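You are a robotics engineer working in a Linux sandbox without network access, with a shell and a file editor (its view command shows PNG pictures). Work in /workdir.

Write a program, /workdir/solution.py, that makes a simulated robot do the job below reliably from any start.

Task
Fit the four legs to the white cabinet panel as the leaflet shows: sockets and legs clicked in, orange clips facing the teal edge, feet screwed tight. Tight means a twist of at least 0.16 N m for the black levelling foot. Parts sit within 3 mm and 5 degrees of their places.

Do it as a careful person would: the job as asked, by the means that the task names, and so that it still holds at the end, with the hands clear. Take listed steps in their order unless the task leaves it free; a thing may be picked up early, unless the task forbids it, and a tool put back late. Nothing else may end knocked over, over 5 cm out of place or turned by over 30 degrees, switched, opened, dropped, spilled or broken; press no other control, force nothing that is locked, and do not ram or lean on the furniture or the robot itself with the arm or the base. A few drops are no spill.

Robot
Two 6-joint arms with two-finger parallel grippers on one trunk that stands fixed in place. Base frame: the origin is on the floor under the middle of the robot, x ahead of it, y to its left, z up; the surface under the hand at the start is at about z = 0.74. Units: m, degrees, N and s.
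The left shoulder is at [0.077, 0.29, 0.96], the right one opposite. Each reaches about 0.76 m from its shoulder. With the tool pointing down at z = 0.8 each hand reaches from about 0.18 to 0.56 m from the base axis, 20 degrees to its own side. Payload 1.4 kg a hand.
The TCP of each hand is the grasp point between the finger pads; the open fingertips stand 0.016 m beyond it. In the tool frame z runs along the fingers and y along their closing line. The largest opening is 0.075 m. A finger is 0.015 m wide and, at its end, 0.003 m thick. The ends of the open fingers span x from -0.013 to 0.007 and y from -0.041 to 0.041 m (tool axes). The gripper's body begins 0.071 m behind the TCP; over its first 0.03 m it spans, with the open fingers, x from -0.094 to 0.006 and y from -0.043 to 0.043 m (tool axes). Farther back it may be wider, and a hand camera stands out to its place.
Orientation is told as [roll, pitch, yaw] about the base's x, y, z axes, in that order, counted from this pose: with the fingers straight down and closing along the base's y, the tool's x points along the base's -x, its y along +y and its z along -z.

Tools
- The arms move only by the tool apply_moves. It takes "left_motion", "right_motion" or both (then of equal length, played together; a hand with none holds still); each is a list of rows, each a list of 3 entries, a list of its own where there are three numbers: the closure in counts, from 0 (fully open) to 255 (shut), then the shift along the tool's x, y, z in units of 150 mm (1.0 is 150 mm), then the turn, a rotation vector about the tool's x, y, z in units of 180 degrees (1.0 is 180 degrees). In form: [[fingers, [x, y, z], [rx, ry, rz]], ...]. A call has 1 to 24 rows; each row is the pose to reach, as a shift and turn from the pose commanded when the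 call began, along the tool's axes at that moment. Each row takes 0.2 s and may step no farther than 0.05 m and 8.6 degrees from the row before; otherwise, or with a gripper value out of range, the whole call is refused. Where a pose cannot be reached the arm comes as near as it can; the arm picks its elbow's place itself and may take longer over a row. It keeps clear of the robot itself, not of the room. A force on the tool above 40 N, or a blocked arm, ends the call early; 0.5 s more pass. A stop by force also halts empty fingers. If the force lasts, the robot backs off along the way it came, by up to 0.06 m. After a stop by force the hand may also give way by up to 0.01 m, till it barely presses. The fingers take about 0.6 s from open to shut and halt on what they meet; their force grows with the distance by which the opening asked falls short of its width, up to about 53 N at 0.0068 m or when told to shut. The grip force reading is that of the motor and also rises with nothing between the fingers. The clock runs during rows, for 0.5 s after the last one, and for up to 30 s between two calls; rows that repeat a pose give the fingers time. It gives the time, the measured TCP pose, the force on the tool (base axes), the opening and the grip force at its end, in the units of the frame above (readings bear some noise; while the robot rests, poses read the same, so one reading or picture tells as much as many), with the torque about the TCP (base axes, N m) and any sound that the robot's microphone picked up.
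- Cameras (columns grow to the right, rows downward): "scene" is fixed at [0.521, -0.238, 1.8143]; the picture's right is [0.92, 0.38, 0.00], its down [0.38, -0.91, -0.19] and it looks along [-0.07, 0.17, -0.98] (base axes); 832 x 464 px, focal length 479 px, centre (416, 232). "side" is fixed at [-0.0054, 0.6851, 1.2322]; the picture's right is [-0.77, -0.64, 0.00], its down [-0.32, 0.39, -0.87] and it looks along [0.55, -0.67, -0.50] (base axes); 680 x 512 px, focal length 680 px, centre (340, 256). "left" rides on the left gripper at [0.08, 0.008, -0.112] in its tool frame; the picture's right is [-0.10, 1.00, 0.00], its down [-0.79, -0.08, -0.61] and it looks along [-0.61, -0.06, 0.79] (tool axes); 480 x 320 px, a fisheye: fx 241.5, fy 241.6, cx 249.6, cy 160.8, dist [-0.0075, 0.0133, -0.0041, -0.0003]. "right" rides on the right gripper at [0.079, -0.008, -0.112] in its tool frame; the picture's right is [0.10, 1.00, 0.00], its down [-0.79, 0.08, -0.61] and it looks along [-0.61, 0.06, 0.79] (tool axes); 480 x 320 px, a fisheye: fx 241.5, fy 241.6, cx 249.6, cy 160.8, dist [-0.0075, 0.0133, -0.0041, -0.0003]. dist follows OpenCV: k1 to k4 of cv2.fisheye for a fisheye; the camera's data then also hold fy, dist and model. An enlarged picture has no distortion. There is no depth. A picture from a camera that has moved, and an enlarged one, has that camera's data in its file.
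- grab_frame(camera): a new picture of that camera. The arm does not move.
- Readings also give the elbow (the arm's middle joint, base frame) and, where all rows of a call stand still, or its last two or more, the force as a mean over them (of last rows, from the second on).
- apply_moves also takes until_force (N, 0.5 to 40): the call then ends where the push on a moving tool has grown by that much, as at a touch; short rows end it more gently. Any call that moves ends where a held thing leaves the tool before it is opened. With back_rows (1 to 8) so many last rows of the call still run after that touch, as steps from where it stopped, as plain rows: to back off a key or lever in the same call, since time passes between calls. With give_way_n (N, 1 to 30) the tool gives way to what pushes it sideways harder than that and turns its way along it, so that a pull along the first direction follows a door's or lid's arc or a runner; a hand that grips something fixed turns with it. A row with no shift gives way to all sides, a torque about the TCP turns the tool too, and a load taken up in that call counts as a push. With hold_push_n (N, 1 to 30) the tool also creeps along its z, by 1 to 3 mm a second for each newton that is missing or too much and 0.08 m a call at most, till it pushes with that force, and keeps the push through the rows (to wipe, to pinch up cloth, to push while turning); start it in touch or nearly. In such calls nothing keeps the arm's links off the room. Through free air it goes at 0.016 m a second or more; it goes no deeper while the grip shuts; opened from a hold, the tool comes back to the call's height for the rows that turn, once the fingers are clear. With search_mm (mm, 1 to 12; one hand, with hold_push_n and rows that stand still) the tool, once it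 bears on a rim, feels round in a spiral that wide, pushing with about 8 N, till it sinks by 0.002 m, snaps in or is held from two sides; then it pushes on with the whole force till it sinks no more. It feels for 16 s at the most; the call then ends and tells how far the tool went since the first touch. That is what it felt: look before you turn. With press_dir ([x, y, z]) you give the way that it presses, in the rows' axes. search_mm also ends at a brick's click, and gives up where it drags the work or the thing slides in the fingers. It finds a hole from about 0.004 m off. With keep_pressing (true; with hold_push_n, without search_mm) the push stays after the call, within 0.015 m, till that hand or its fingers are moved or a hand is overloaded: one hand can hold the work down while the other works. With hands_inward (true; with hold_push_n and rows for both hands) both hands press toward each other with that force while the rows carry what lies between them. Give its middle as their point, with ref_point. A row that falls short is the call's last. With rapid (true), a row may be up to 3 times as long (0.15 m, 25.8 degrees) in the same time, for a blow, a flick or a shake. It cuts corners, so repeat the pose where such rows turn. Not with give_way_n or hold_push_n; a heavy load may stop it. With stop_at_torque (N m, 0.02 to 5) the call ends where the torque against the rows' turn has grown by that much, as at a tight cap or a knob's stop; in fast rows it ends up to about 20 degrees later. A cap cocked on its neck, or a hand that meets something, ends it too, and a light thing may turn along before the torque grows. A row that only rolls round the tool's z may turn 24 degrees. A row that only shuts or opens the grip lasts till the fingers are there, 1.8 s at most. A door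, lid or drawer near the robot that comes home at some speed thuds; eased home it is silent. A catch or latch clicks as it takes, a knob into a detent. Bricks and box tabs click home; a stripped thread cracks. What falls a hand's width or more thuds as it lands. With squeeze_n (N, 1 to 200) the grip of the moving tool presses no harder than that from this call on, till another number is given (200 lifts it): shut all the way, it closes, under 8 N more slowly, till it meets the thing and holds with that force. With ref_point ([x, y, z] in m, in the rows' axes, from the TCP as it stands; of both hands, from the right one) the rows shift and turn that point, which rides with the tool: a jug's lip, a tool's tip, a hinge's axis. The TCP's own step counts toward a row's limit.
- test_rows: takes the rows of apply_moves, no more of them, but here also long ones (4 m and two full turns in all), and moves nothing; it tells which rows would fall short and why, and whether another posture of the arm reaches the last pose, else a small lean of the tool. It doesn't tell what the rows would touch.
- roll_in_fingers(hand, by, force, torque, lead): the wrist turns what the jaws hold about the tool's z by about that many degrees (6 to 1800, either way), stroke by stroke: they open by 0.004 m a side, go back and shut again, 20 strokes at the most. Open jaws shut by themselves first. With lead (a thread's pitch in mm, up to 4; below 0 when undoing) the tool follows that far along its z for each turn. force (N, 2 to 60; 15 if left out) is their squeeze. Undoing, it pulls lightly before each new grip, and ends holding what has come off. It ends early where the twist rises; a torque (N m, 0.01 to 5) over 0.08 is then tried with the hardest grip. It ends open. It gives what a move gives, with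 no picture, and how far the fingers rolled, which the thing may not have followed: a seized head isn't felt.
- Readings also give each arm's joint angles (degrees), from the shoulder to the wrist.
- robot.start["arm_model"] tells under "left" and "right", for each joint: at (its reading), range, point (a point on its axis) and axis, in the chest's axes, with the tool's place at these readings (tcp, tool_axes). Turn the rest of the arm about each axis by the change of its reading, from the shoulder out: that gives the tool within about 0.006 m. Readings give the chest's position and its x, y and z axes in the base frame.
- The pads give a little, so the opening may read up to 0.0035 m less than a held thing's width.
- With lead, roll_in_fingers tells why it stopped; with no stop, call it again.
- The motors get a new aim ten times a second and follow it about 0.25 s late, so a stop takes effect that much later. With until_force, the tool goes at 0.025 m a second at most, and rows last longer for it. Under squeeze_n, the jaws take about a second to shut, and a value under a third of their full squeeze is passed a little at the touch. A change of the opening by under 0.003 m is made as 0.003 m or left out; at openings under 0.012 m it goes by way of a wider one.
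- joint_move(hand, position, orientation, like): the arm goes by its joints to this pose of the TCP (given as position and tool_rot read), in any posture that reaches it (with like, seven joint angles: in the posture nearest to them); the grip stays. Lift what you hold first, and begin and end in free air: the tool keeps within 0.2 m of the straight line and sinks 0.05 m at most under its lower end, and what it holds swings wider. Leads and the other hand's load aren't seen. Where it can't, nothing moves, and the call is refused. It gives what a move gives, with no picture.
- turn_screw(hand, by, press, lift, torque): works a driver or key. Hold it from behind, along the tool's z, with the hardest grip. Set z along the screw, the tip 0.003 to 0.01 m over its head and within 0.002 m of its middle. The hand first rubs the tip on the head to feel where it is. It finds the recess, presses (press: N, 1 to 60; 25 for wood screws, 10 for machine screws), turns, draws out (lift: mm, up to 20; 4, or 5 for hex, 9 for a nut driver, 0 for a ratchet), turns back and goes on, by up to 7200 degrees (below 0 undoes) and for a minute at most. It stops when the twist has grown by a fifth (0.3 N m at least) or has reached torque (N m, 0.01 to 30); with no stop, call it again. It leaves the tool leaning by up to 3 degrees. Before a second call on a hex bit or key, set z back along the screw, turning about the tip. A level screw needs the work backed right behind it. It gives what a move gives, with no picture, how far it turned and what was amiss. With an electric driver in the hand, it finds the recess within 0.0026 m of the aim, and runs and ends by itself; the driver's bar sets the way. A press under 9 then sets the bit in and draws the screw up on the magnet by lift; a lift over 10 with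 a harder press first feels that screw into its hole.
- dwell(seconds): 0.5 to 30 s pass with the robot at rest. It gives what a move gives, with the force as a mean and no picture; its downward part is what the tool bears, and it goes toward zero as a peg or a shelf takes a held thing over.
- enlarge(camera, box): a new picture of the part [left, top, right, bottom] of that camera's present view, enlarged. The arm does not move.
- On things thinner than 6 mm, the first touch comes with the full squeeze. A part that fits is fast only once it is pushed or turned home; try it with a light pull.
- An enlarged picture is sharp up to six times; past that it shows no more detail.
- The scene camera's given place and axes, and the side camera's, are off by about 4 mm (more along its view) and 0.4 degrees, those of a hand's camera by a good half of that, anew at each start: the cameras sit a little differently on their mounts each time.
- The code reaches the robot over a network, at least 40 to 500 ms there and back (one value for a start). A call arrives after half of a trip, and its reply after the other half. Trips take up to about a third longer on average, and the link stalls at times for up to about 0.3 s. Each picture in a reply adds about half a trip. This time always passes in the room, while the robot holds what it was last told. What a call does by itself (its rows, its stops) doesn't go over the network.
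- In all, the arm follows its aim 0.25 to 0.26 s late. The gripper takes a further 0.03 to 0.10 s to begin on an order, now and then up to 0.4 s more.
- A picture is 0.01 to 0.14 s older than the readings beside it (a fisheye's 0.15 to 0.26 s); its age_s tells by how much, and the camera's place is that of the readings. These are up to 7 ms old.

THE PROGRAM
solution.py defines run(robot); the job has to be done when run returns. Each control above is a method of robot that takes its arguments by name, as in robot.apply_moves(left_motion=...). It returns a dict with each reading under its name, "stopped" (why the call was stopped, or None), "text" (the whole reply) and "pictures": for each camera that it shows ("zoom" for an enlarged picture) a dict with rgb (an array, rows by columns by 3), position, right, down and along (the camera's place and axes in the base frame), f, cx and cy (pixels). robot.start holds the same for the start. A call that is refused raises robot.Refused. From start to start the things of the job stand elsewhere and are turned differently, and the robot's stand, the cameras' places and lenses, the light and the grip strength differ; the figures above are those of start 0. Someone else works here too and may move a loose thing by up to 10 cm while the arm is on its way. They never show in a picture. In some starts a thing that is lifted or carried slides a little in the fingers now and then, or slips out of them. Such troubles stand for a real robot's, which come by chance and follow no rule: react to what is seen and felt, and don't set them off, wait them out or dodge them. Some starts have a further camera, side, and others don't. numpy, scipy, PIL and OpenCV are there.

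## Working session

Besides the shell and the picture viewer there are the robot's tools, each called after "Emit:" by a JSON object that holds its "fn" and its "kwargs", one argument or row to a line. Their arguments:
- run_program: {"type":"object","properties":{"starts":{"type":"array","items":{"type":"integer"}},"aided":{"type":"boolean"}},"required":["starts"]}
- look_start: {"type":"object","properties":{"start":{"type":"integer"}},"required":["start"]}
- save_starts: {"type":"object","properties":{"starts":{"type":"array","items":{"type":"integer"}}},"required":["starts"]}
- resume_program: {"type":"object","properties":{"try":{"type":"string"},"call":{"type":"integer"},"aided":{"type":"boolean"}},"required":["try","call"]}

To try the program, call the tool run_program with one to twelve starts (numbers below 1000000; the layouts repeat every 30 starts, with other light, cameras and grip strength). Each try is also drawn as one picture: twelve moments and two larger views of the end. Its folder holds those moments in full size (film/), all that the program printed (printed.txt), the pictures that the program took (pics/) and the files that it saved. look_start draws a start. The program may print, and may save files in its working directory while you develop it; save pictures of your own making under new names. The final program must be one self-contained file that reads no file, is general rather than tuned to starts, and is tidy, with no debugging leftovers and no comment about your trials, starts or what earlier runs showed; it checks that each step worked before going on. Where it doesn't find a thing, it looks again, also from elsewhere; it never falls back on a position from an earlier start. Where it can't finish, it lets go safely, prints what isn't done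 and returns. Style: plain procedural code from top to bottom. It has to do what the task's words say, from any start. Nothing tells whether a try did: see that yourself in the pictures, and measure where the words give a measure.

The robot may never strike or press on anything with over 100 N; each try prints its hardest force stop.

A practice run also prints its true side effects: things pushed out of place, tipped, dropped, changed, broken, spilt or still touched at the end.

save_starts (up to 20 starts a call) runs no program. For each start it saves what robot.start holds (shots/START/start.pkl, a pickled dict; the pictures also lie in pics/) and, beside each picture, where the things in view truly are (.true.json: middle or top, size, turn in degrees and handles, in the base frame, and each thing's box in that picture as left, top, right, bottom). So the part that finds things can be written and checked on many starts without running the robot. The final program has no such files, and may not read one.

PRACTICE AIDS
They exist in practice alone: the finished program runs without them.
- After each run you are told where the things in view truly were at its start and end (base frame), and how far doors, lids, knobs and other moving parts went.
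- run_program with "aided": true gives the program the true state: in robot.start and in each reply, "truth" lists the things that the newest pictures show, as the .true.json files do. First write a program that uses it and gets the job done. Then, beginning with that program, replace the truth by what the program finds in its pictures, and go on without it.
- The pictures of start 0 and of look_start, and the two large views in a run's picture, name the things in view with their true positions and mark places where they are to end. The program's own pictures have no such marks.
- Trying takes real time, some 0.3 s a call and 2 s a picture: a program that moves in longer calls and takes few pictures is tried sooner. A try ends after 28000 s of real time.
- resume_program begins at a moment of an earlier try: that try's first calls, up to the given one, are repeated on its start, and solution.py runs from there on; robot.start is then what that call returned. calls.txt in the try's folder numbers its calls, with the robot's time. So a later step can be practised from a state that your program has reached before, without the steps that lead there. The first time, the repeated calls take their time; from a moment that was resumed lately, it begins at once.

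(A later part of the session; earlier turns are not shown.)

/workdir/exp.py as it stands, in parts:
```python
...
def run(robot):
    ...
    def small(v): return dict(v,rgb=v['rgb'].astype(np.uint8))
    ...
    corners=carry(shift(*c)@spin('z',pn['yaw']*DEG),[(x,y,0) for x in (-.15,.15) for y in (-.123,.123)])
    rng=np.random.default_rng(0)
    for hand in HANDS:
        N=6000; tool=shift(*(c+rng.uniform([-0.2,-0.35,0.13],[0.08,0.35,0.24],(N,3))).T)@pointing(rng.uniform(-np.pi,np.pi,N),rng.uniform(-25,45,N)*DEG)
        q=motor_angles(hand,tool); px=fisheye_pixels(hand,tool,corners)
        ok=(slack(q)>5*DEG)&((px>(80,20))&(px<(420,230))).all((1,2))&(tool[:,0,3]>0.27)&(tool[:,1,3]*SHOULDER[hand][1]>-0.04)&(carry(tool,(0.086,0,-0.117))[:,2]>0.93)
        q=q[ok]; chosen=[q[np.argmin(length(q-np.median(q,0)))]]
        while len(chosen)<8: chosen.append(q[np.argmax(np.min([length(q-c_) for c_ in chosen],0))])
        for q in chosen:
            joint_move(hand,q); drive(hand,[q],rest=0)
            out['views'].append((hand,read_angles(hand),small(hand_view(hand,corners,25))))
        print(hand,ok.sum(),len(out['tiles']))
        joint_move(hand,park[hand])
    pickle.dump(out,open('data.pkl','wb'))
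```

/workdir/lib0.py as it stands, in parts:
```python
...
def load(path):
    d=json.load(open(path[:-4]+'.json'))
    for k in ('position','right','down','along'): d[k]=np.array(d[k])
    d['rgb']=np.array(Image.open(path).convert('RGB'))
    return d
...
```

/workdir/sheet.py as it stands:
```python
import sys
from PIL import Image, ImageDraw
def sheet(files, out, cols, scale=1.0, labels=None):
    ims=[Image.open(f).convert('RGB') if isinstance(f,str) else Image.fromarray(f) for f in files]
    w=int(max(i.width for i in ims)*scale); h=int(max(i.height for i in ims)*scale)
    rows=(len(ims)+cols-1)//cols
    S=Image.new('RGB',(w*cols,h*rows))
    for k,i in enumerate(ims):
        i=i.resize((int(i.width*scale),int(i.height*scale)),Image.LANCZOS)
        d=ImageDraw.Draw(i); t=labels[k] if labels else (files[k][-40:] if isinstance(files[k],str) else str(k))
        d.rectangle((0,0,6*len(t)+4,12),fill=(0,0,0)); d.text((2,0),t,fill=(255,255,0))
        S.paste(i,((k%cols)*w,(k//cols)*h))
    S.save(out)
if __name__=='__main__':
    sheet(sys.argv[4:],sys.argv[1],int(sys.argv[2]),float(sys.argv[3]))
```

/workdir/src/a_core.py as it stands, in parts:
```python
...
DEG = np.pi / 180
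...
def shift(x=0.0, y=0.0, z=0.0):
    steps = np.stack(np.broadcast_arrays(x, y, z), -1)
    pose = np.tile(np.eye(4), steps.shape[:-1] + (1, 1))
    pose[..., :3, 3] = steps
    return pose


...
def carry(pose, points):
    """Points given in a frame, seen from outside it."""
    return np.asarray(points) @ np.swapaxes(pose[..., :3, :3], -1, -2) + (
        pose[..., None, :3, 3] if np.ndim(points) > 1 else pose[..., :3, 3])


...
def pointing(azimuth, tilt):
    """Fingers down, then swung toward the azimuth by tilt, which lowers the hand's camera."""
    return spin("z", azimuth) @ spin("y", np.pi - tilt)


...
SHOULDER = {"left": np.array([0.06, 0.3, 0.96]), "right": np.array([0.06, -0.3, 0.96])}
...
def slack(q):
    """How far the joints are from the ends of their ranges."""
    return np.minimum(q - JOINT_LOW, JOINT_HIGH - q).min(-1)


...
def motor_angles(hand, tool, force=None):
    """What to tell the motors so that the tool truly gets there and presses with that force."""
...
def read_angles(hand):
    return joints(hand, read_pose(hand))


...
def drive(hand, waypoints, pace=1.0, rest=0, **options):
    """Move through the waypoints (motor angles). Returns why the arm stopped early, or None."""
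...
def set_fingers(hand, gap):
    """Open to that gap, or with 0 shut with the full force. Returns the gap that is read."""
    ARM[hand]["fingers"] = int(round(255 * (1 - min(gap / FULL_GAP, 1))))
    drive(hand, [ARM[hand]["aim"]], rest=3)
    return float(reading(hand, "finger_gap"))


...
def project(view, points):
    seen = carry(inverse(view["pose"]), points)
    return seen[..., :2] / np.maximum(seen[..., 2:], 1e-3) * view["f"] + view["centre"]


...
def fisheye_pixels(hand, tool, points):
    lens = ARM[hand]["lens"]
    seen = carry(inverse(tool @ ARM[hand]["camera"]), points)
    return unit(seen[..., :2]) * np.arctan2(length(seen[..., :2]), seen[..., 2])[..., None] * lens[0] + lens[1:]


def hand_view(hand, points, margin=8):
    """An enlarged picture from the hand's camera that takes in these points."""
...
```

View /workdir/v/a.png

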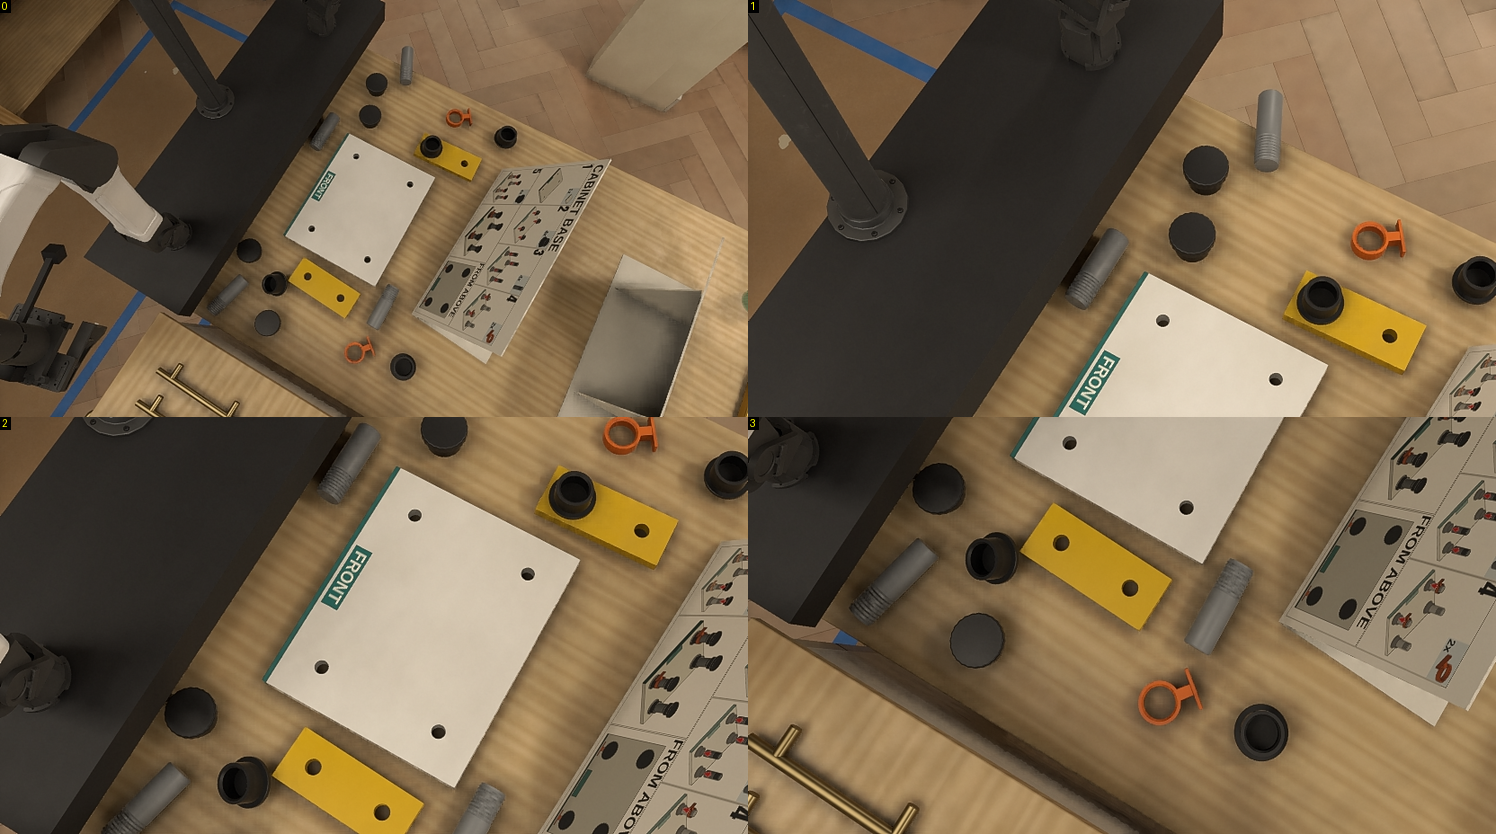

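View /workdir/v/b.png

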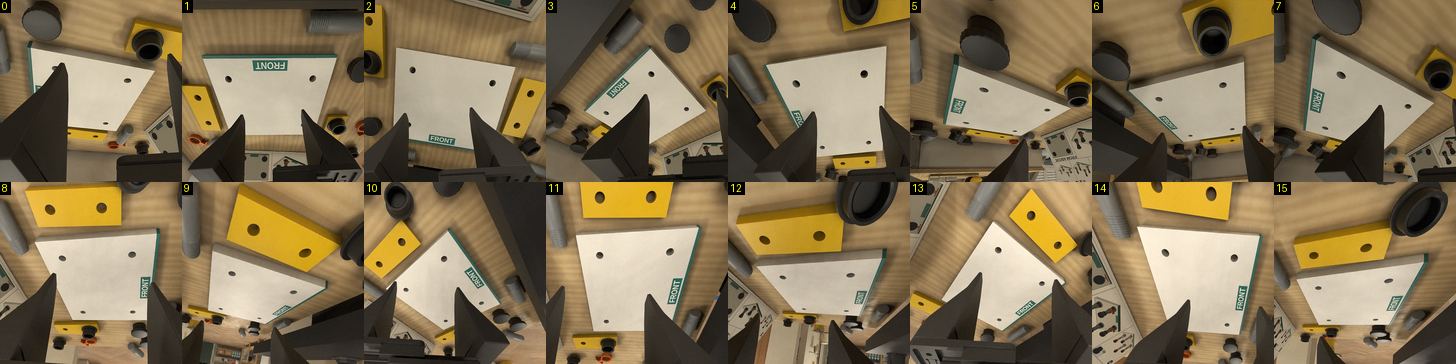

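```bash
cd /workdir && python3 - <<'EOF'
s=open('exp.py').read()
s=s.replace("""        for q in chosen:
""","""        set_fingers(hand,0)
        for q in chosen:
""").replace("""        print(hand,ok.sum(),len(out['tiles']))
""","""        set_fingers(hand,0.07)
        for t in [t for t in T if any(w in t['name'] for w in ('leg','foot','clip')) and t['centre'][1]*SHOULDER[hand][1]>0]:
            e=np.array(t['centre']); N=3000; tool=shift(*(e+rng.uniform([-0.08,-0.04,0.09],[0.04,0.04,0.15],(N,3))).T)@pointing(rng.uniform(-np.pi,np.pi,N),rng.uniform(-25,50,N)*DEG)
            q=motor_angles(hand,tool); box=e+np.array([(x,y,z) for x in(-.05,.05) for y in(-.05,.05) for z in(-.02,.02)]); px=fisheye_pixels(hand,tool,box)
            ok=(slack(q)>3*DEG)&((px>(120,10))&(px<(380,190))).all((1,2))&(tool[:,0,3]>0.27)&(tool[:,1,3]>-0.36)&(tool[:,0,3]<c[0]+0.15)&(carry(tool,(0.086,0,-0.117))[:,2]>0.93)
            if not ok.any(): continue
            q=q[ok][0]; up=read_angles(hand)-[0,0.25,0,0,0,0]; drive(hand,[up,q-[0,0.25,0,0,0,0],q],rest=2); v=small(hand_view(hand,box,20))
            out.setdefault('parts',[]).append((hand,read_angles(hand),v,t))
        drive(hand,[read_angles(hand)-[0,0.3,0,0,0,0]])
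""")
open('exp.py','w').write(s)
EOF
cat src/a_core.py exp.py > solution.py
```

```text
(no output)
```

Emit:
{"fn": "run_program", "kwargs": {
  "starts": [34,35,43,44,49,50,53,59],
  "aided": true
}}

```text
start 34: the program ran to its end; ended at 133 s after 95 calls; force stops 0; side effects: none; picture: runs/019_start34/film.png
truly, at the start (base frame, m): white cabinet panel middle [0.491, 0.014, 0.749], turned -86.0 degrees; orange plinth clip middle [0.639, 0.359, 0.748], turned -4.0 degrees; orange plinth clip middle [0.593, -0.327, 0.748], turned -122.0 degrees; black leg socket middle [0.372, 0.219, 0.76], turned 88.0 degrees; grey cabinet leg middle [0.526, 0.304, 0.756], turned 80.0 degrees; black levelling foot middle [0.343, 0.321, 0.757], turned -106.0 degrees; black leg socket middle [0.461, -0.2, 0.764], turned -87.0 degrees; grey cabinet leg middle [0.34, -0.228, 0.756], turned 106.0 degrees; black levelling foot middle [0.302, -0.326, 0.757], turned -78.0 degrees; black leg socket middle [0.53, 0.235, 0.764], turned -87.0 degrees; grey cabinet leg middle [0.292, 0.049, 0.756], turned 40.0 degrees; black levelling foot middle [0.442, 0.383, 0.757], turned -144.0 degrees; black leg socket middle [0.647, -0.227, 0.76], turned -162.0 degrees; grey cabinet leg middle [0.473, -0.297, 0.756], turned 46.0 degrees; black levelling foot middle [0.293, -0.137, 0.757], turned 69.0 degrees; socket rack middle [0.485, 0.232, 0.748], turned -87.0 degrees
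truly, at the end (base frame, m): white cabinet panel middle [0.491, 0.014, 0.749], turned -86.0 degrees; orange plinth clip middle [0.639, 0.359, 0.748], turned -4.0 degrees; orange plinth clip middle [0.593, -0.327, 0.748], turned -122.0 degrees; black leg socket middle [0.372, 0.219, 0.76], turned 88.0 degrees; grey cabinet leg middle [0.526, 0.304, 0.756], turned 80.0 degrees; black levelling foot middle [0.343, 0.321, 0.757], turned -106.0 degrees; black leg socket middle [0.461, -0.2, 0.764], turned -87.0 degrees; grey cabinet leg middle [0.34, -0.228, 0.756], turned 106.0 degrees; black levelling foot middle [0.302, -0.326, 0.757], turned -78.0 degrees; black leg socket middle [0.53, 0.235, 0.764], turned -87.0 degrees; grey cabinet leg middle [0.292, 0.049, 0.756], turned 40.0 degrees; black levelling foot middle [0.442, 0.383, 0.757], turned -144.0 degrees; black leg socket middle [0.647, -0.227, 0.76], turned -162.0 degrees; grey cabinet leg middle [0.473, -0.297, 0.756], turned 46.0 degrees; black levelling foot middle [0.293, -0.137, 0.757], turned 69.0 degrees; shelf pin box middle [0.324, -0.618, 0.903], turned -86.0 degrees

start 35: the program ran to its end; ended at 116 s after 84 calls; force stops 0; side effects: none; picture: runs/019_start35/film.png
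truly, at the start (base frame, m): white cabinet panel middle [0.571, -0.086, 0.749], turned -90.0 degrees; orange plinth clip middle [0.716, 0.229, 0.748], turned 100.0 degrees; orange plinth clip middle [0.665, -0.404, 0.748], turned -138.0 degrees; black leg socket middle [0.49, 0.139, 0.764], turned -86.0 degrees; grey cabinet leg middle [0.499, 0.253, 0.756], turned -155.0 degrees; black levelling foot middle [0.355, 0.18, 0.757], turned -131.0 degrees; black leg socket middle [0.358, -0.25, 0.76], turned -147.0 degrees; grey cabinet leg middle [0.37, -0.41, 0.756], turned 133.0 degrees; black levelling foot middle [0.777, -0.383, 0.757], turned 128.0 degrees; black leg socket middle [0.58, 0.145, 0.764], turned -86.0 degrees; grey cabinet leg middle [0.624, 0.254, 0.756], turned -11.0 degrees; black levelling foot middle [0.442, 0.225, 0.757], turned -90.0 degrees; black leg socket middle [0.451, -0.297, 0.76], turned 95.0 degrees; grey cabinet leg middle [0.528, -0.412, 0.756], turned -122.0 degrees; black levelling foot middle [0.393, -0.078, 0.757], turned 76.0 degrees; socket rack middle [0.585, -0.297, 0.748], turned -90.0 degrees
truly, at the end (base frame, m): white cabinet panel middle [0.571, -0.086, 0.749], turned -90.0 degrees; orange plinth clip middle [0.716, 0.229, 0.748], turned 100.0 degrees; orange plinth clip middle [0.665, -0.404, 0.748], turned -138.0 degrees; black leg socket middle [0.49, 0.139, 0.764], turned -86.0 degrees; grey cabinet leg middle [0.499, 0.253, 0.756], turned -155.0 degrees; black levelling foot middle [0.355, 0.18, 0.757], turned -131.0 degrees; black leg socket middle [0.358, -0.25, 0.76], turned -147.0 degrees; grey cabinet leg middle [0.37, -0.41, 0.756], turned 133.0 degrees; black levelling foot middle [0.777, -0.383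, 0.757], turned 128.0 degrees; black leg socket middle [0.58, 0.145, 0.764], turned -86.0 degrees; grey cabinet leg middle [0.624, 0.254, 0.756], turned -11.0 degrees; black levelling foot middle [0.442, 0.225, 0.757], turned -90.0 degrees; black leg socket middle [0.451, -0.297, 0.76], turned 95.0 degrees; grey cabinet leg middle [0.528, -0.412, 0.756], turned -122.0 degrees; black levelling foot middle [0.393, -0.078, 0.757], turned 76.0 degrees; shelf pin box middle [0.424, -0.718, 0.903], turned -86.0 degrees

start 43: the program ran to its end; ended at 120 s after 91 calls; force stops 0; side effects: none; picture: runs/019_start43/film.png
truly, at the start (base frame, m): white cabinet panel middle [0.535, -0.139, 0.749], turned -95.0 degrees; orange plinth clip middle [0.709, 0.235, 0.748], turned 122.0 degrees; orange plinth clip middle [0.361, -0.449, 0.748], turned -60.0 degrees; black leg socket middle [0.561, 0.208, 0.76], turned 56.0 degrees; grey cabinet leg middle [0.313, 0.137, 0.756], turned -112.0 degrees; black levelling foot middle [0.295, 0.011, 0.757], turned -55.0 degrees; black leg socket middle [0.332, -0.199, 0.76], turned 51.0 degrees; grey cabinet leg middle [0.496, -0.446, 0.756], turned -21.0 degrees; black levelling foot middle [0.401, -0.348, 0.757], turned -102.0 degrees; black leg socket middle [0.668, 0.142, 0.76], turned 66.0 degrees; grey cabinet leg middle [0.408, 0.109, 0.756], turned 145.0 degrees; black levelling foot middle [0.372, 0.228, 0.757], turned 14.0 degrees; black leg socket middle [0.58, -0.347, 0.764], turned -90.0 degrees; grey cabinet leg middle [0.712, -0.46, 0.756], turned -133.0 degrees; black levelling foot middle [0.319, -0.31, 0.757], turned -80.0 degrees; socket rack middle [0.535, -0.347, 0.748], turned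 -90.0 degrees
truly, at the end (base frame, m): white cabinet panel middle [0.535, -0.139, 0.749], turned -95.0 degrees; orange plinth clip middle [0.709, 0.235, 0.748], turned 122.0 degrees; orange plinth clip middle [0.361, -0.449, 0.748], turned -60.0 degrees; black leg socket middle [0.561, 0.208, 0.76], turned 56.0 degrees; grey cabinet leg middle [0.313, 0.137, 0.756], turned -112.0 degrees; black levelling foot middle [0.295, 0.011, 0.757], turned -55.0 degrees; black leg socket middle [0.332, -0.199, 0.76], turned 51.0 degrees; grey cabinet leg middle [0.496, -0.446, 0.756], turned -21.0 degrees; black levelling foot middle [0.401, -0.348, 0.757], turned -102.0 degrees; black leg socket middle [0.668, 0.142, 0.76], turned 66.0 degrees; grey cabinet leg middle [0.408, 0.109, 0.756], turned 145.0 degrees; black levelling foot middle [0.372, 0.228, 0.757], turned 14.0 degrees; black leg socket middle [0.58, -0.347, 0.764], turned -90.0 degrees; grey cabinet leg middle [0.712, -0.46, 0.756], turned -133.0 degrees; black levelling foot middle [0.319, -0.31, 0.757], turned -80.0 degrees; bar handle middle [0.451, -0.617, 0.894], turned -91.0 degrees

start 44: the program ran to its end; ended at 159 s after 93 calls; force stops 0; side effects: none; picture: runs/019_start44/film.png
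truly, at the start (base frame, m): white cabinet panel middle [0.474, 0.056, 0.749], turned 1.0 degrees; orange plinth clip middle [0.759, 0.355, 0.748], turned -58.0 degrees; orange plinth clip middle [0.687, -0.269, 0.748], turned 11.0 degrees; black leg socket middle [0.577, 0.316, 0.76], turned -75.0 degrees; grey cabinet leg middle [0.46, 0.4, 0.756], turned -79.0 degrees; black levelling foot middle [0.386, 0.251, 0.757], turned 93.0 degrees; black leg socket middle [0.314, -0.218, 0.76], turned 110.0 degrees; grey cabinet leg middle [0.334, -0.116, 0.756], turned -58.0 degrees; black levelling foot middle [0.396, -0.226, 0.757], turned 90.0 degrees; black leg socket middle [0.487, 0.315, 0.76], turned -90.0 degrees; grey cabinet leg middle [0.304, 0.344, 0.756], turned 47.0 degrees; black levelling foot middle [0.373, 0.337, 0.757], turned -82.0 degrees; black leg socket middle [0.477, -0.118, 0.76], turned 72.0 degrees; grey cabinet leg middle [0.59, -0.298, 0.756], turned -126.0 degrees; black levelling foot middle [0.324, -0.317, 0.757], turned -168.0 degrees; socket rack middle [0.535, 0.237, 0.748], turned -90.0 degrees
truly, at the end (base frame, m): white cabinet panel middle [0.474, 0.056, 0.749], turned 1.0 degrees; orange plinth clip middle [0.759, 0.355, 0.748], turned -58.0 degrees; orange plinth clip middle [0.687, -0.269, 0.748], turned 11.0 degrees; black leg socket middle [0.577, 0.316, 0.76], turned -75.0 degrees; grey cabinet leg middle [0.46, 0.4, 0.756], turned -79.0 degrees; black levelling foot middle [0.386, 0.251, 0.757], turned 93.0 degrees; black leg socket middle [0.314, -0.218, 0.76], turned 110.0 degrees; grey cabinet leg middle [0.334, -0.116, 0.756], turned -58.0 degrees; black levelling foot middle [0.396, -0.226, 0.757], turned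 90.0 degrees; black leg socket middle [0.487, 0.315, 0.76], turned -90.0 degrees; grey cabinet leg middle [0.304, 0.344, 0.756], turned 47.0 degrees; black levelling foot middle [0.373, 0.337, 0.757], turned -82.0 degrees; black leg socket middle [0.477, -0.118, 0.76], turned 72.0 degrees; grey cabinet leg middle [0.59, -0.298, 0.756], turned -126.0 degrees; black levelling foot middle [0.324, -0.317, 0.757], turned -168.0 degrees; shelf pin box middle [0.374, -0.618, 0.903], turned -86.0 degrees

start 49: the program ran to its end; ended at 105 s after 87 calls; force stops 0; side effects: none; picture: runs/019_start49/film.png
truly, at the start (base frame, m): white cabinet panel middle [0.392, -0.043, 0.749], turned -93.0 degrees; orange plinth clip middle [0.388, 0.301, 0.748], turned 1.0 degrees; orange plinth clip middle [0.488, -0.38, 0.748], turned -110.0 degrees; black leg socket middle [0.278, 0.317, 0.76], turned -91.0 degrees; grey cabinet leg middle [0.184, 0.263, 0.756], turned 143.0 degrees; black levelling foot middle [0.274, 0.195, 0.757], turned -35.0 degrees; black leg socket middle [0.66, -0.267, 0.76], turned 157.0 degrees; grey cabinet leg middle [0.565, -0.116, 0.756], turned 180.0 degrees; black levelling foot middle [0.241, -0.307, 0.757], turned -87.0 degrees; black leg socket middle [0.468, 0.173, 0.764], turned -87.0 degrees; grey cabinet leg middle [0.559, 0.215, 0.756], turned 76.0 degrees; black levelling foot middle [0.524, 0.331, 0.757], turned 130.0 degrees; black leg socket middle [0.448, -0.26, 0.764], turned -87.0 degrees; grey cabinet leg middle [0.21, -0.132, 0.756], turned 174.0 degrees; black levelling foot middle [0.36, -0.364, 0.757], turned -172.0 degrees; socket rack middle [0.423, 0.171, 0.748], turned -87.0 degrees
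truly, at the end (base frame, m): white cabinet panel middle [0.392, -0.043, 0.749], turned -93.0 degrees; orange plinth clip middle [0.388, 0.301, 0.748], turned 1.0 degrees; orange plinth clip middle [0.488, -0.38, 0.748], turned -110.0 degrees; black leg socket middle [0.278, 0.317, 0.76], turned -91.0 degrees; grey cabinet leg middle [0.184, 0.263, 0.756], turned 143.0 degrees; black levelling foot middle [0.274, 0.195, 0.757], turned -35.0 degrees; black leg socket middle [0.66, -0.267, 0.76], turned 157.0 degrees; grey cabinet leg middle [0.565, -0.116, 0.756], turned 180.0 degrees; black levelling foot middle [0.241, -0.307, 0.757], turned -87.0 degrees; black leg socket middle [0.468, 0.173, 0.764], turned -87.0 degrees; grey cabinet leg middle [0.559, 0.215, 0.756], turned 76.0 degrees; black levelling foot middle [0.524, 0.331, 0.757], turned 130.0 degrees; black leg socket middle [0.448, -0.26, 0.764], turned -87.0 degrees; grey cabinet leg middle [0.21, -0.132, 0.756], turned 174.0 degrees; black levelling foot middle [0.36, -0.364, 0.757], turned -172.0 degrees; shelf pin box middle [0.274, -0.668, 0.903], turned -86.0 degrees

start 50: the program ran to its end; ended at 115 s after 93 calls; force stops 0; side effects: none; picture: runs/019_start50/film.png
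truly, at the start (base frame, m): white cabinet panel middle [0.462, 0.03, 0.749], turned -91.0 degrees; orange plinth clip middle [0.67, 0.338, 0.748], turned -129.0 degrees; orange plinth clip middle [0.575, -0.326, 0.748], turned 45.0 degrees; black leg socket middle [0.274, 0.253, 0.76], turned 154.0 degrees; grey cabinet leg middle [0.481, 0.382, 0.756], turned -170.0 degrees; black levelling foot middle [0.282, -0.085, 0.757], turned 56.0 degrees; black leg socket middle [0.689, -0.245, 0.76], turned 6.0 degrees; grey cabinet leg middle [0.295, -0.206, 0.756], turned -69.0 degrees; black levelling foot middle [0.417, -0.316, 0.757], turned 6.0 degrees; black leg socket middle [0.575, 0.351, 0.76], turned 85.0 degrees; grey cabinet leg middle [0.407, 0.344, 0.756], turned -168.0 degrees; black levelling foot middle [0.29, 0.356, 0.757], turned 69.0 degrees; black leg socket middle [0.602, -0.197, 0.76], turned -176.0 degrees; grey cabinet leg middle [0.491, -0.289, 0.79], turned -85.0 degrees; black levelling foot middle [0.316, -0.309, 0.757], turned -133.0 degrees; bar handle middle [0.401, -0.467, 0.894], turned -91.0 degrees
truly, at the end (base frame, m): white cabinet panel middle [0.462, 0.03, 0.749], turned -91.0 degrees; orange plinth clip middle [0.67, 0.338, 0.748], turned -129.0 degrees; orange plinth clip middle [0.575, -0.326, 0.748], turned 45.0 degrees; black leg socket middle [0.274, 0.253, 0.76], turned 154.0 degrees; grey cabinet leg middle [0.481, 0.382, 0.756], turned -170.0 degrees; black levelling foot middle [0.282, -0.085, 0.757], turned 56.0 degrees; black leg socket middle [0.689, -0.245, 0.76], turned 6.0 degrees; grey cabinet leg middle [0.295, -0.206, 0.756], turned -69.0 degrees; black levelling foot middle [0.417, -0.316, 0.757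], turned 6.0 degrees; black leg socket middle [0.575, 0.351, 0.76], turned 85.0 degrees; grey cabinet leg middle [0.407, 0.344, 0.756], turned -168.0 degrees; black levelling foot middle [0.29, 0.356, 0.757], turned 69.0 degrees; black leg socket middle [0.602, -0.197, 0.76], turned -176.0 degrees; grey cabinet leg middle [0.491, -0.289, 0.79], turned -85.0 degrees; black levelling foot middle [0.316, -0.309, 0.757], turned -133.0 degrees; shelf pin box middle [0.324, -0.618, 0.903], turned -86.0 degrees

start 53: the program ran to its end; ended at 131 s after 91 calls; force stops 0; side effects: none; picture: runs/019_start53/film.png
truly, at the start (base frame, m): white cabinet panel middle [0.541, 0.08, 0.749], turned -87.0 degrees; orange plinth clip middle [0.35, 0.389, 0.748], turned -41.0 degrees; orange plinth clip middle [0.668, -0.229, 0.748], turned -6.0 degrees; black leg socket middle [0.331, 0.124, 0.76], turned -2.0 degrees; grey cabinet leg middle [0.316, 0.204, 0.756], turned -71.0 degrees; black levelling foot middle [0.348, 0.297, 0.757], turned 117.0 degrees; black leg socket middle [0.752, -0.178, 0.76], turned -65.0 degrees; grey cabinet leg middle [0.327, 0.048, 0.756], turned 57.0 degrees; black levelling foot middle [0.482, -0.298, 0.757], turned 81.0 degrees; black leg socket middle [0.641, 0.4, 0.76], turned 112.0 degrees; grey cabinet leg middle [0.548, 0.434, 0.756], turned 63.0 degrees; black levelling foot middle [0.457, 0.395, 0.757], turned -127.0 degrees; black leg socket middle [0.462, -0.215, 0.76], turned -52.0 degrees; grey cabinet leg middle [0.343, -0.088, 0.756], turned 130.0 degrees; black levelling foot middle [0.364, -0.274, 0.757], turned -171.0 degrees; socket rack middle [0.489, -0.161, 0.748], turned -94.0 degrees
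truly, at the end (base frame, m): white cabinet panel middle [0.541, 0.08, 0.749], turned -87.0 degrees; orange plinth clip middle [0.35, 0.389, 0.748], turned -41.0 degrees; orange plinth clip middle [0.668, -0.229, 0.748], turned -6.0 degrees; black leg socket middle [0.331, 0.124, 0.76], turned -2.0 degrees; grey cabinet leg middle [0.316, 0.204, 0.756], turned -71.0 degrees; black levelling foot middle [0.348, 0.297, 0.757], turned 117.0 degrees; black leg socket middle [0.752, -0.178, 0.76], turned -65.0 degrees; grey cabinet leg middle [0.327, 0.048, 0.756], turned 57.0 degrees; black levelling foot middle [0.482, -0.298, 0.757], turned 81.0 degrees; black leg socket middle [0.641, 0.4, 0.76], turned 112.0 degrees; grey cabinet leg middle [0.548, 0.434, 0.756], turned 63.0 degrees; black levelling foot middle [0.457, 0.395, 0.757], turned -127.0 degrees; black leg socket middle [0.462, -0.215, 0.76], turned -52.0 degrees; grey cabinet leg middle [0.343, -0.088, 0.756], turned 130.0 degrees; black levelling foot middle [0.364, -0.274, 0.757], turned -171.0 degrees; shelf pin box middle [0.374, -0.568, 0.903], turned -86.0 degrees

start 59: the program ran to its end; ended at 141 s after 93 calls; force stops 0; side effects: none; picture: runs/019_start59/film.png
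truly, at the start (base frame, m): white cabinet panel middle [0.42, 0.031, 0.749], turned -93.0 degrees; orange plinth clip middle [0.714, 0.306, 0.748], turned -48.0 degrees; orange plinth clip middle [0.596, -0.291, 0.748], turned -104.0 degrees; black leg socket middle [0.324, 0.36, 0.76], turned 122.0 degrees; grey cabinet leg middle [0.591, 0.244, 0.756], turned -85.0 degrees; black levelling foot middle [0.477, 0.37, 0.757], turned -1.0 degrees; black leg socket middle [0.48, -0.182, 0.764], turned -90.0 degrees; grey cabinet leg middle [0.277, -0.252, 0.756], turned -11.0 degrees; black levelling foot middle [0.355, -0.175, 0.757], turned -75.0 degrees; black leg socket middle [0.505, 0.241, 0.764], turned -93.0 degrees; grey cabinet leg middle [0.55, 0.375, 0.756], turned 24.0 degrees; black levelling foot middle [0.269, 0.257, 0.757], turned 48.0 degrees; black leg socket middle [0.422, -0.314, 0.76], turned 50.0 degrees; grey cabinet leg middle [0.703, -0.277, 0.756], turned -73.0 degrees; black levelling foot middle [0.321, -0.366, 0.757], turned -12.0 degrees; socket rack middle [0.525, -0.182, 0.748], turned -90.0 degrees
truly, at the end (base frame, m): white cabinet panel middle [0.42, 0.031, 0.749], turned -93.0 degrees; orange plinth clip middle [0.714, 0.306, 0.748], turned -48.0 degrees; orange plinth clip middle [0.596, -0.291, 0.748], turned -104.0 degrees; black leg socket middle [0.324, 0.36, 0.76], turned 122.0 degrees; grey cabinet leg middle [0.591, 0.244, 0.756], turned -85.0 degrees; black levelling foot middle [0.477, 0.37, 0.757], turned -1.0 degrees; black leg socket middle [0.48, -0.182, 0.764], turned -90.0 degrees; grey cabinet leg middle [0.277, -0.252, 0.756], turned -11.0 degrees; black levelling foot middle [0.355, -0.175, 0.757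], turned -75.0 degrees; black leg socket middle [0.505, 0.241, 0.764], turned -93.0 degrees; grey cabinet leg middle [0.55, 0.375, 0.756], turned 24.0 degrees; black levelling foot middle [0.269, 0.257, 0.757], turned 48.0 degrees; black leg socket middle [0.422, -0.314, 0.76], turned 50.0 degrees; grey cabinet leg middle [0.703, -0.277, 0.756], turned -73.0 degrees; black levelling foot middle [0.321, -0.366, 0.757], turned -12.0 degrees; shelf pin box middle [0.324, -0.618, 0.903], turned -86.0 degrees
```

```bash
cd /workdir && cat > t1.py <<'EOF'
import pickle,glob,numpy as np
from sheet import sheet
exec(open('src/a_core.py').read())
ims=[];hv=[]
for f in sorted(glob.glob('runs/019*/data.pkl')):
    D=pickle.load(open(f,'rb'))
    T=[t for t in D['truth'] if 'socket' in t['name'] and 'rack' not in t['name']][:4]+[t for t in D['truth'] if 'foot' in t['name']][:3]+[t for t in D['truth'] if 'cabinet leg' in t['name']][:4]+[t for t in D['truth'] if 'clip' in t['name']][:1]
    for t in T:
        v=min(D['tiles'],key=lambda v:np.abs((project(v,t['centre'])-[416,232])/[416,232]).max()); u=project(v,t['centre'])
        ims.append(cv2.getRectSubPix(v['rgb'],(120,120),tuple(u)))
    hv+= [p[2]['rgb'] for p in D['parts'][::5]][:2]
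sheet(ims,'v/a.png',12,1.0,labels=['']*len(ims)); sheet(hv,'v/b.png',8,0.38)
EOF
python3 t1.py
```

```text
(no output)
```

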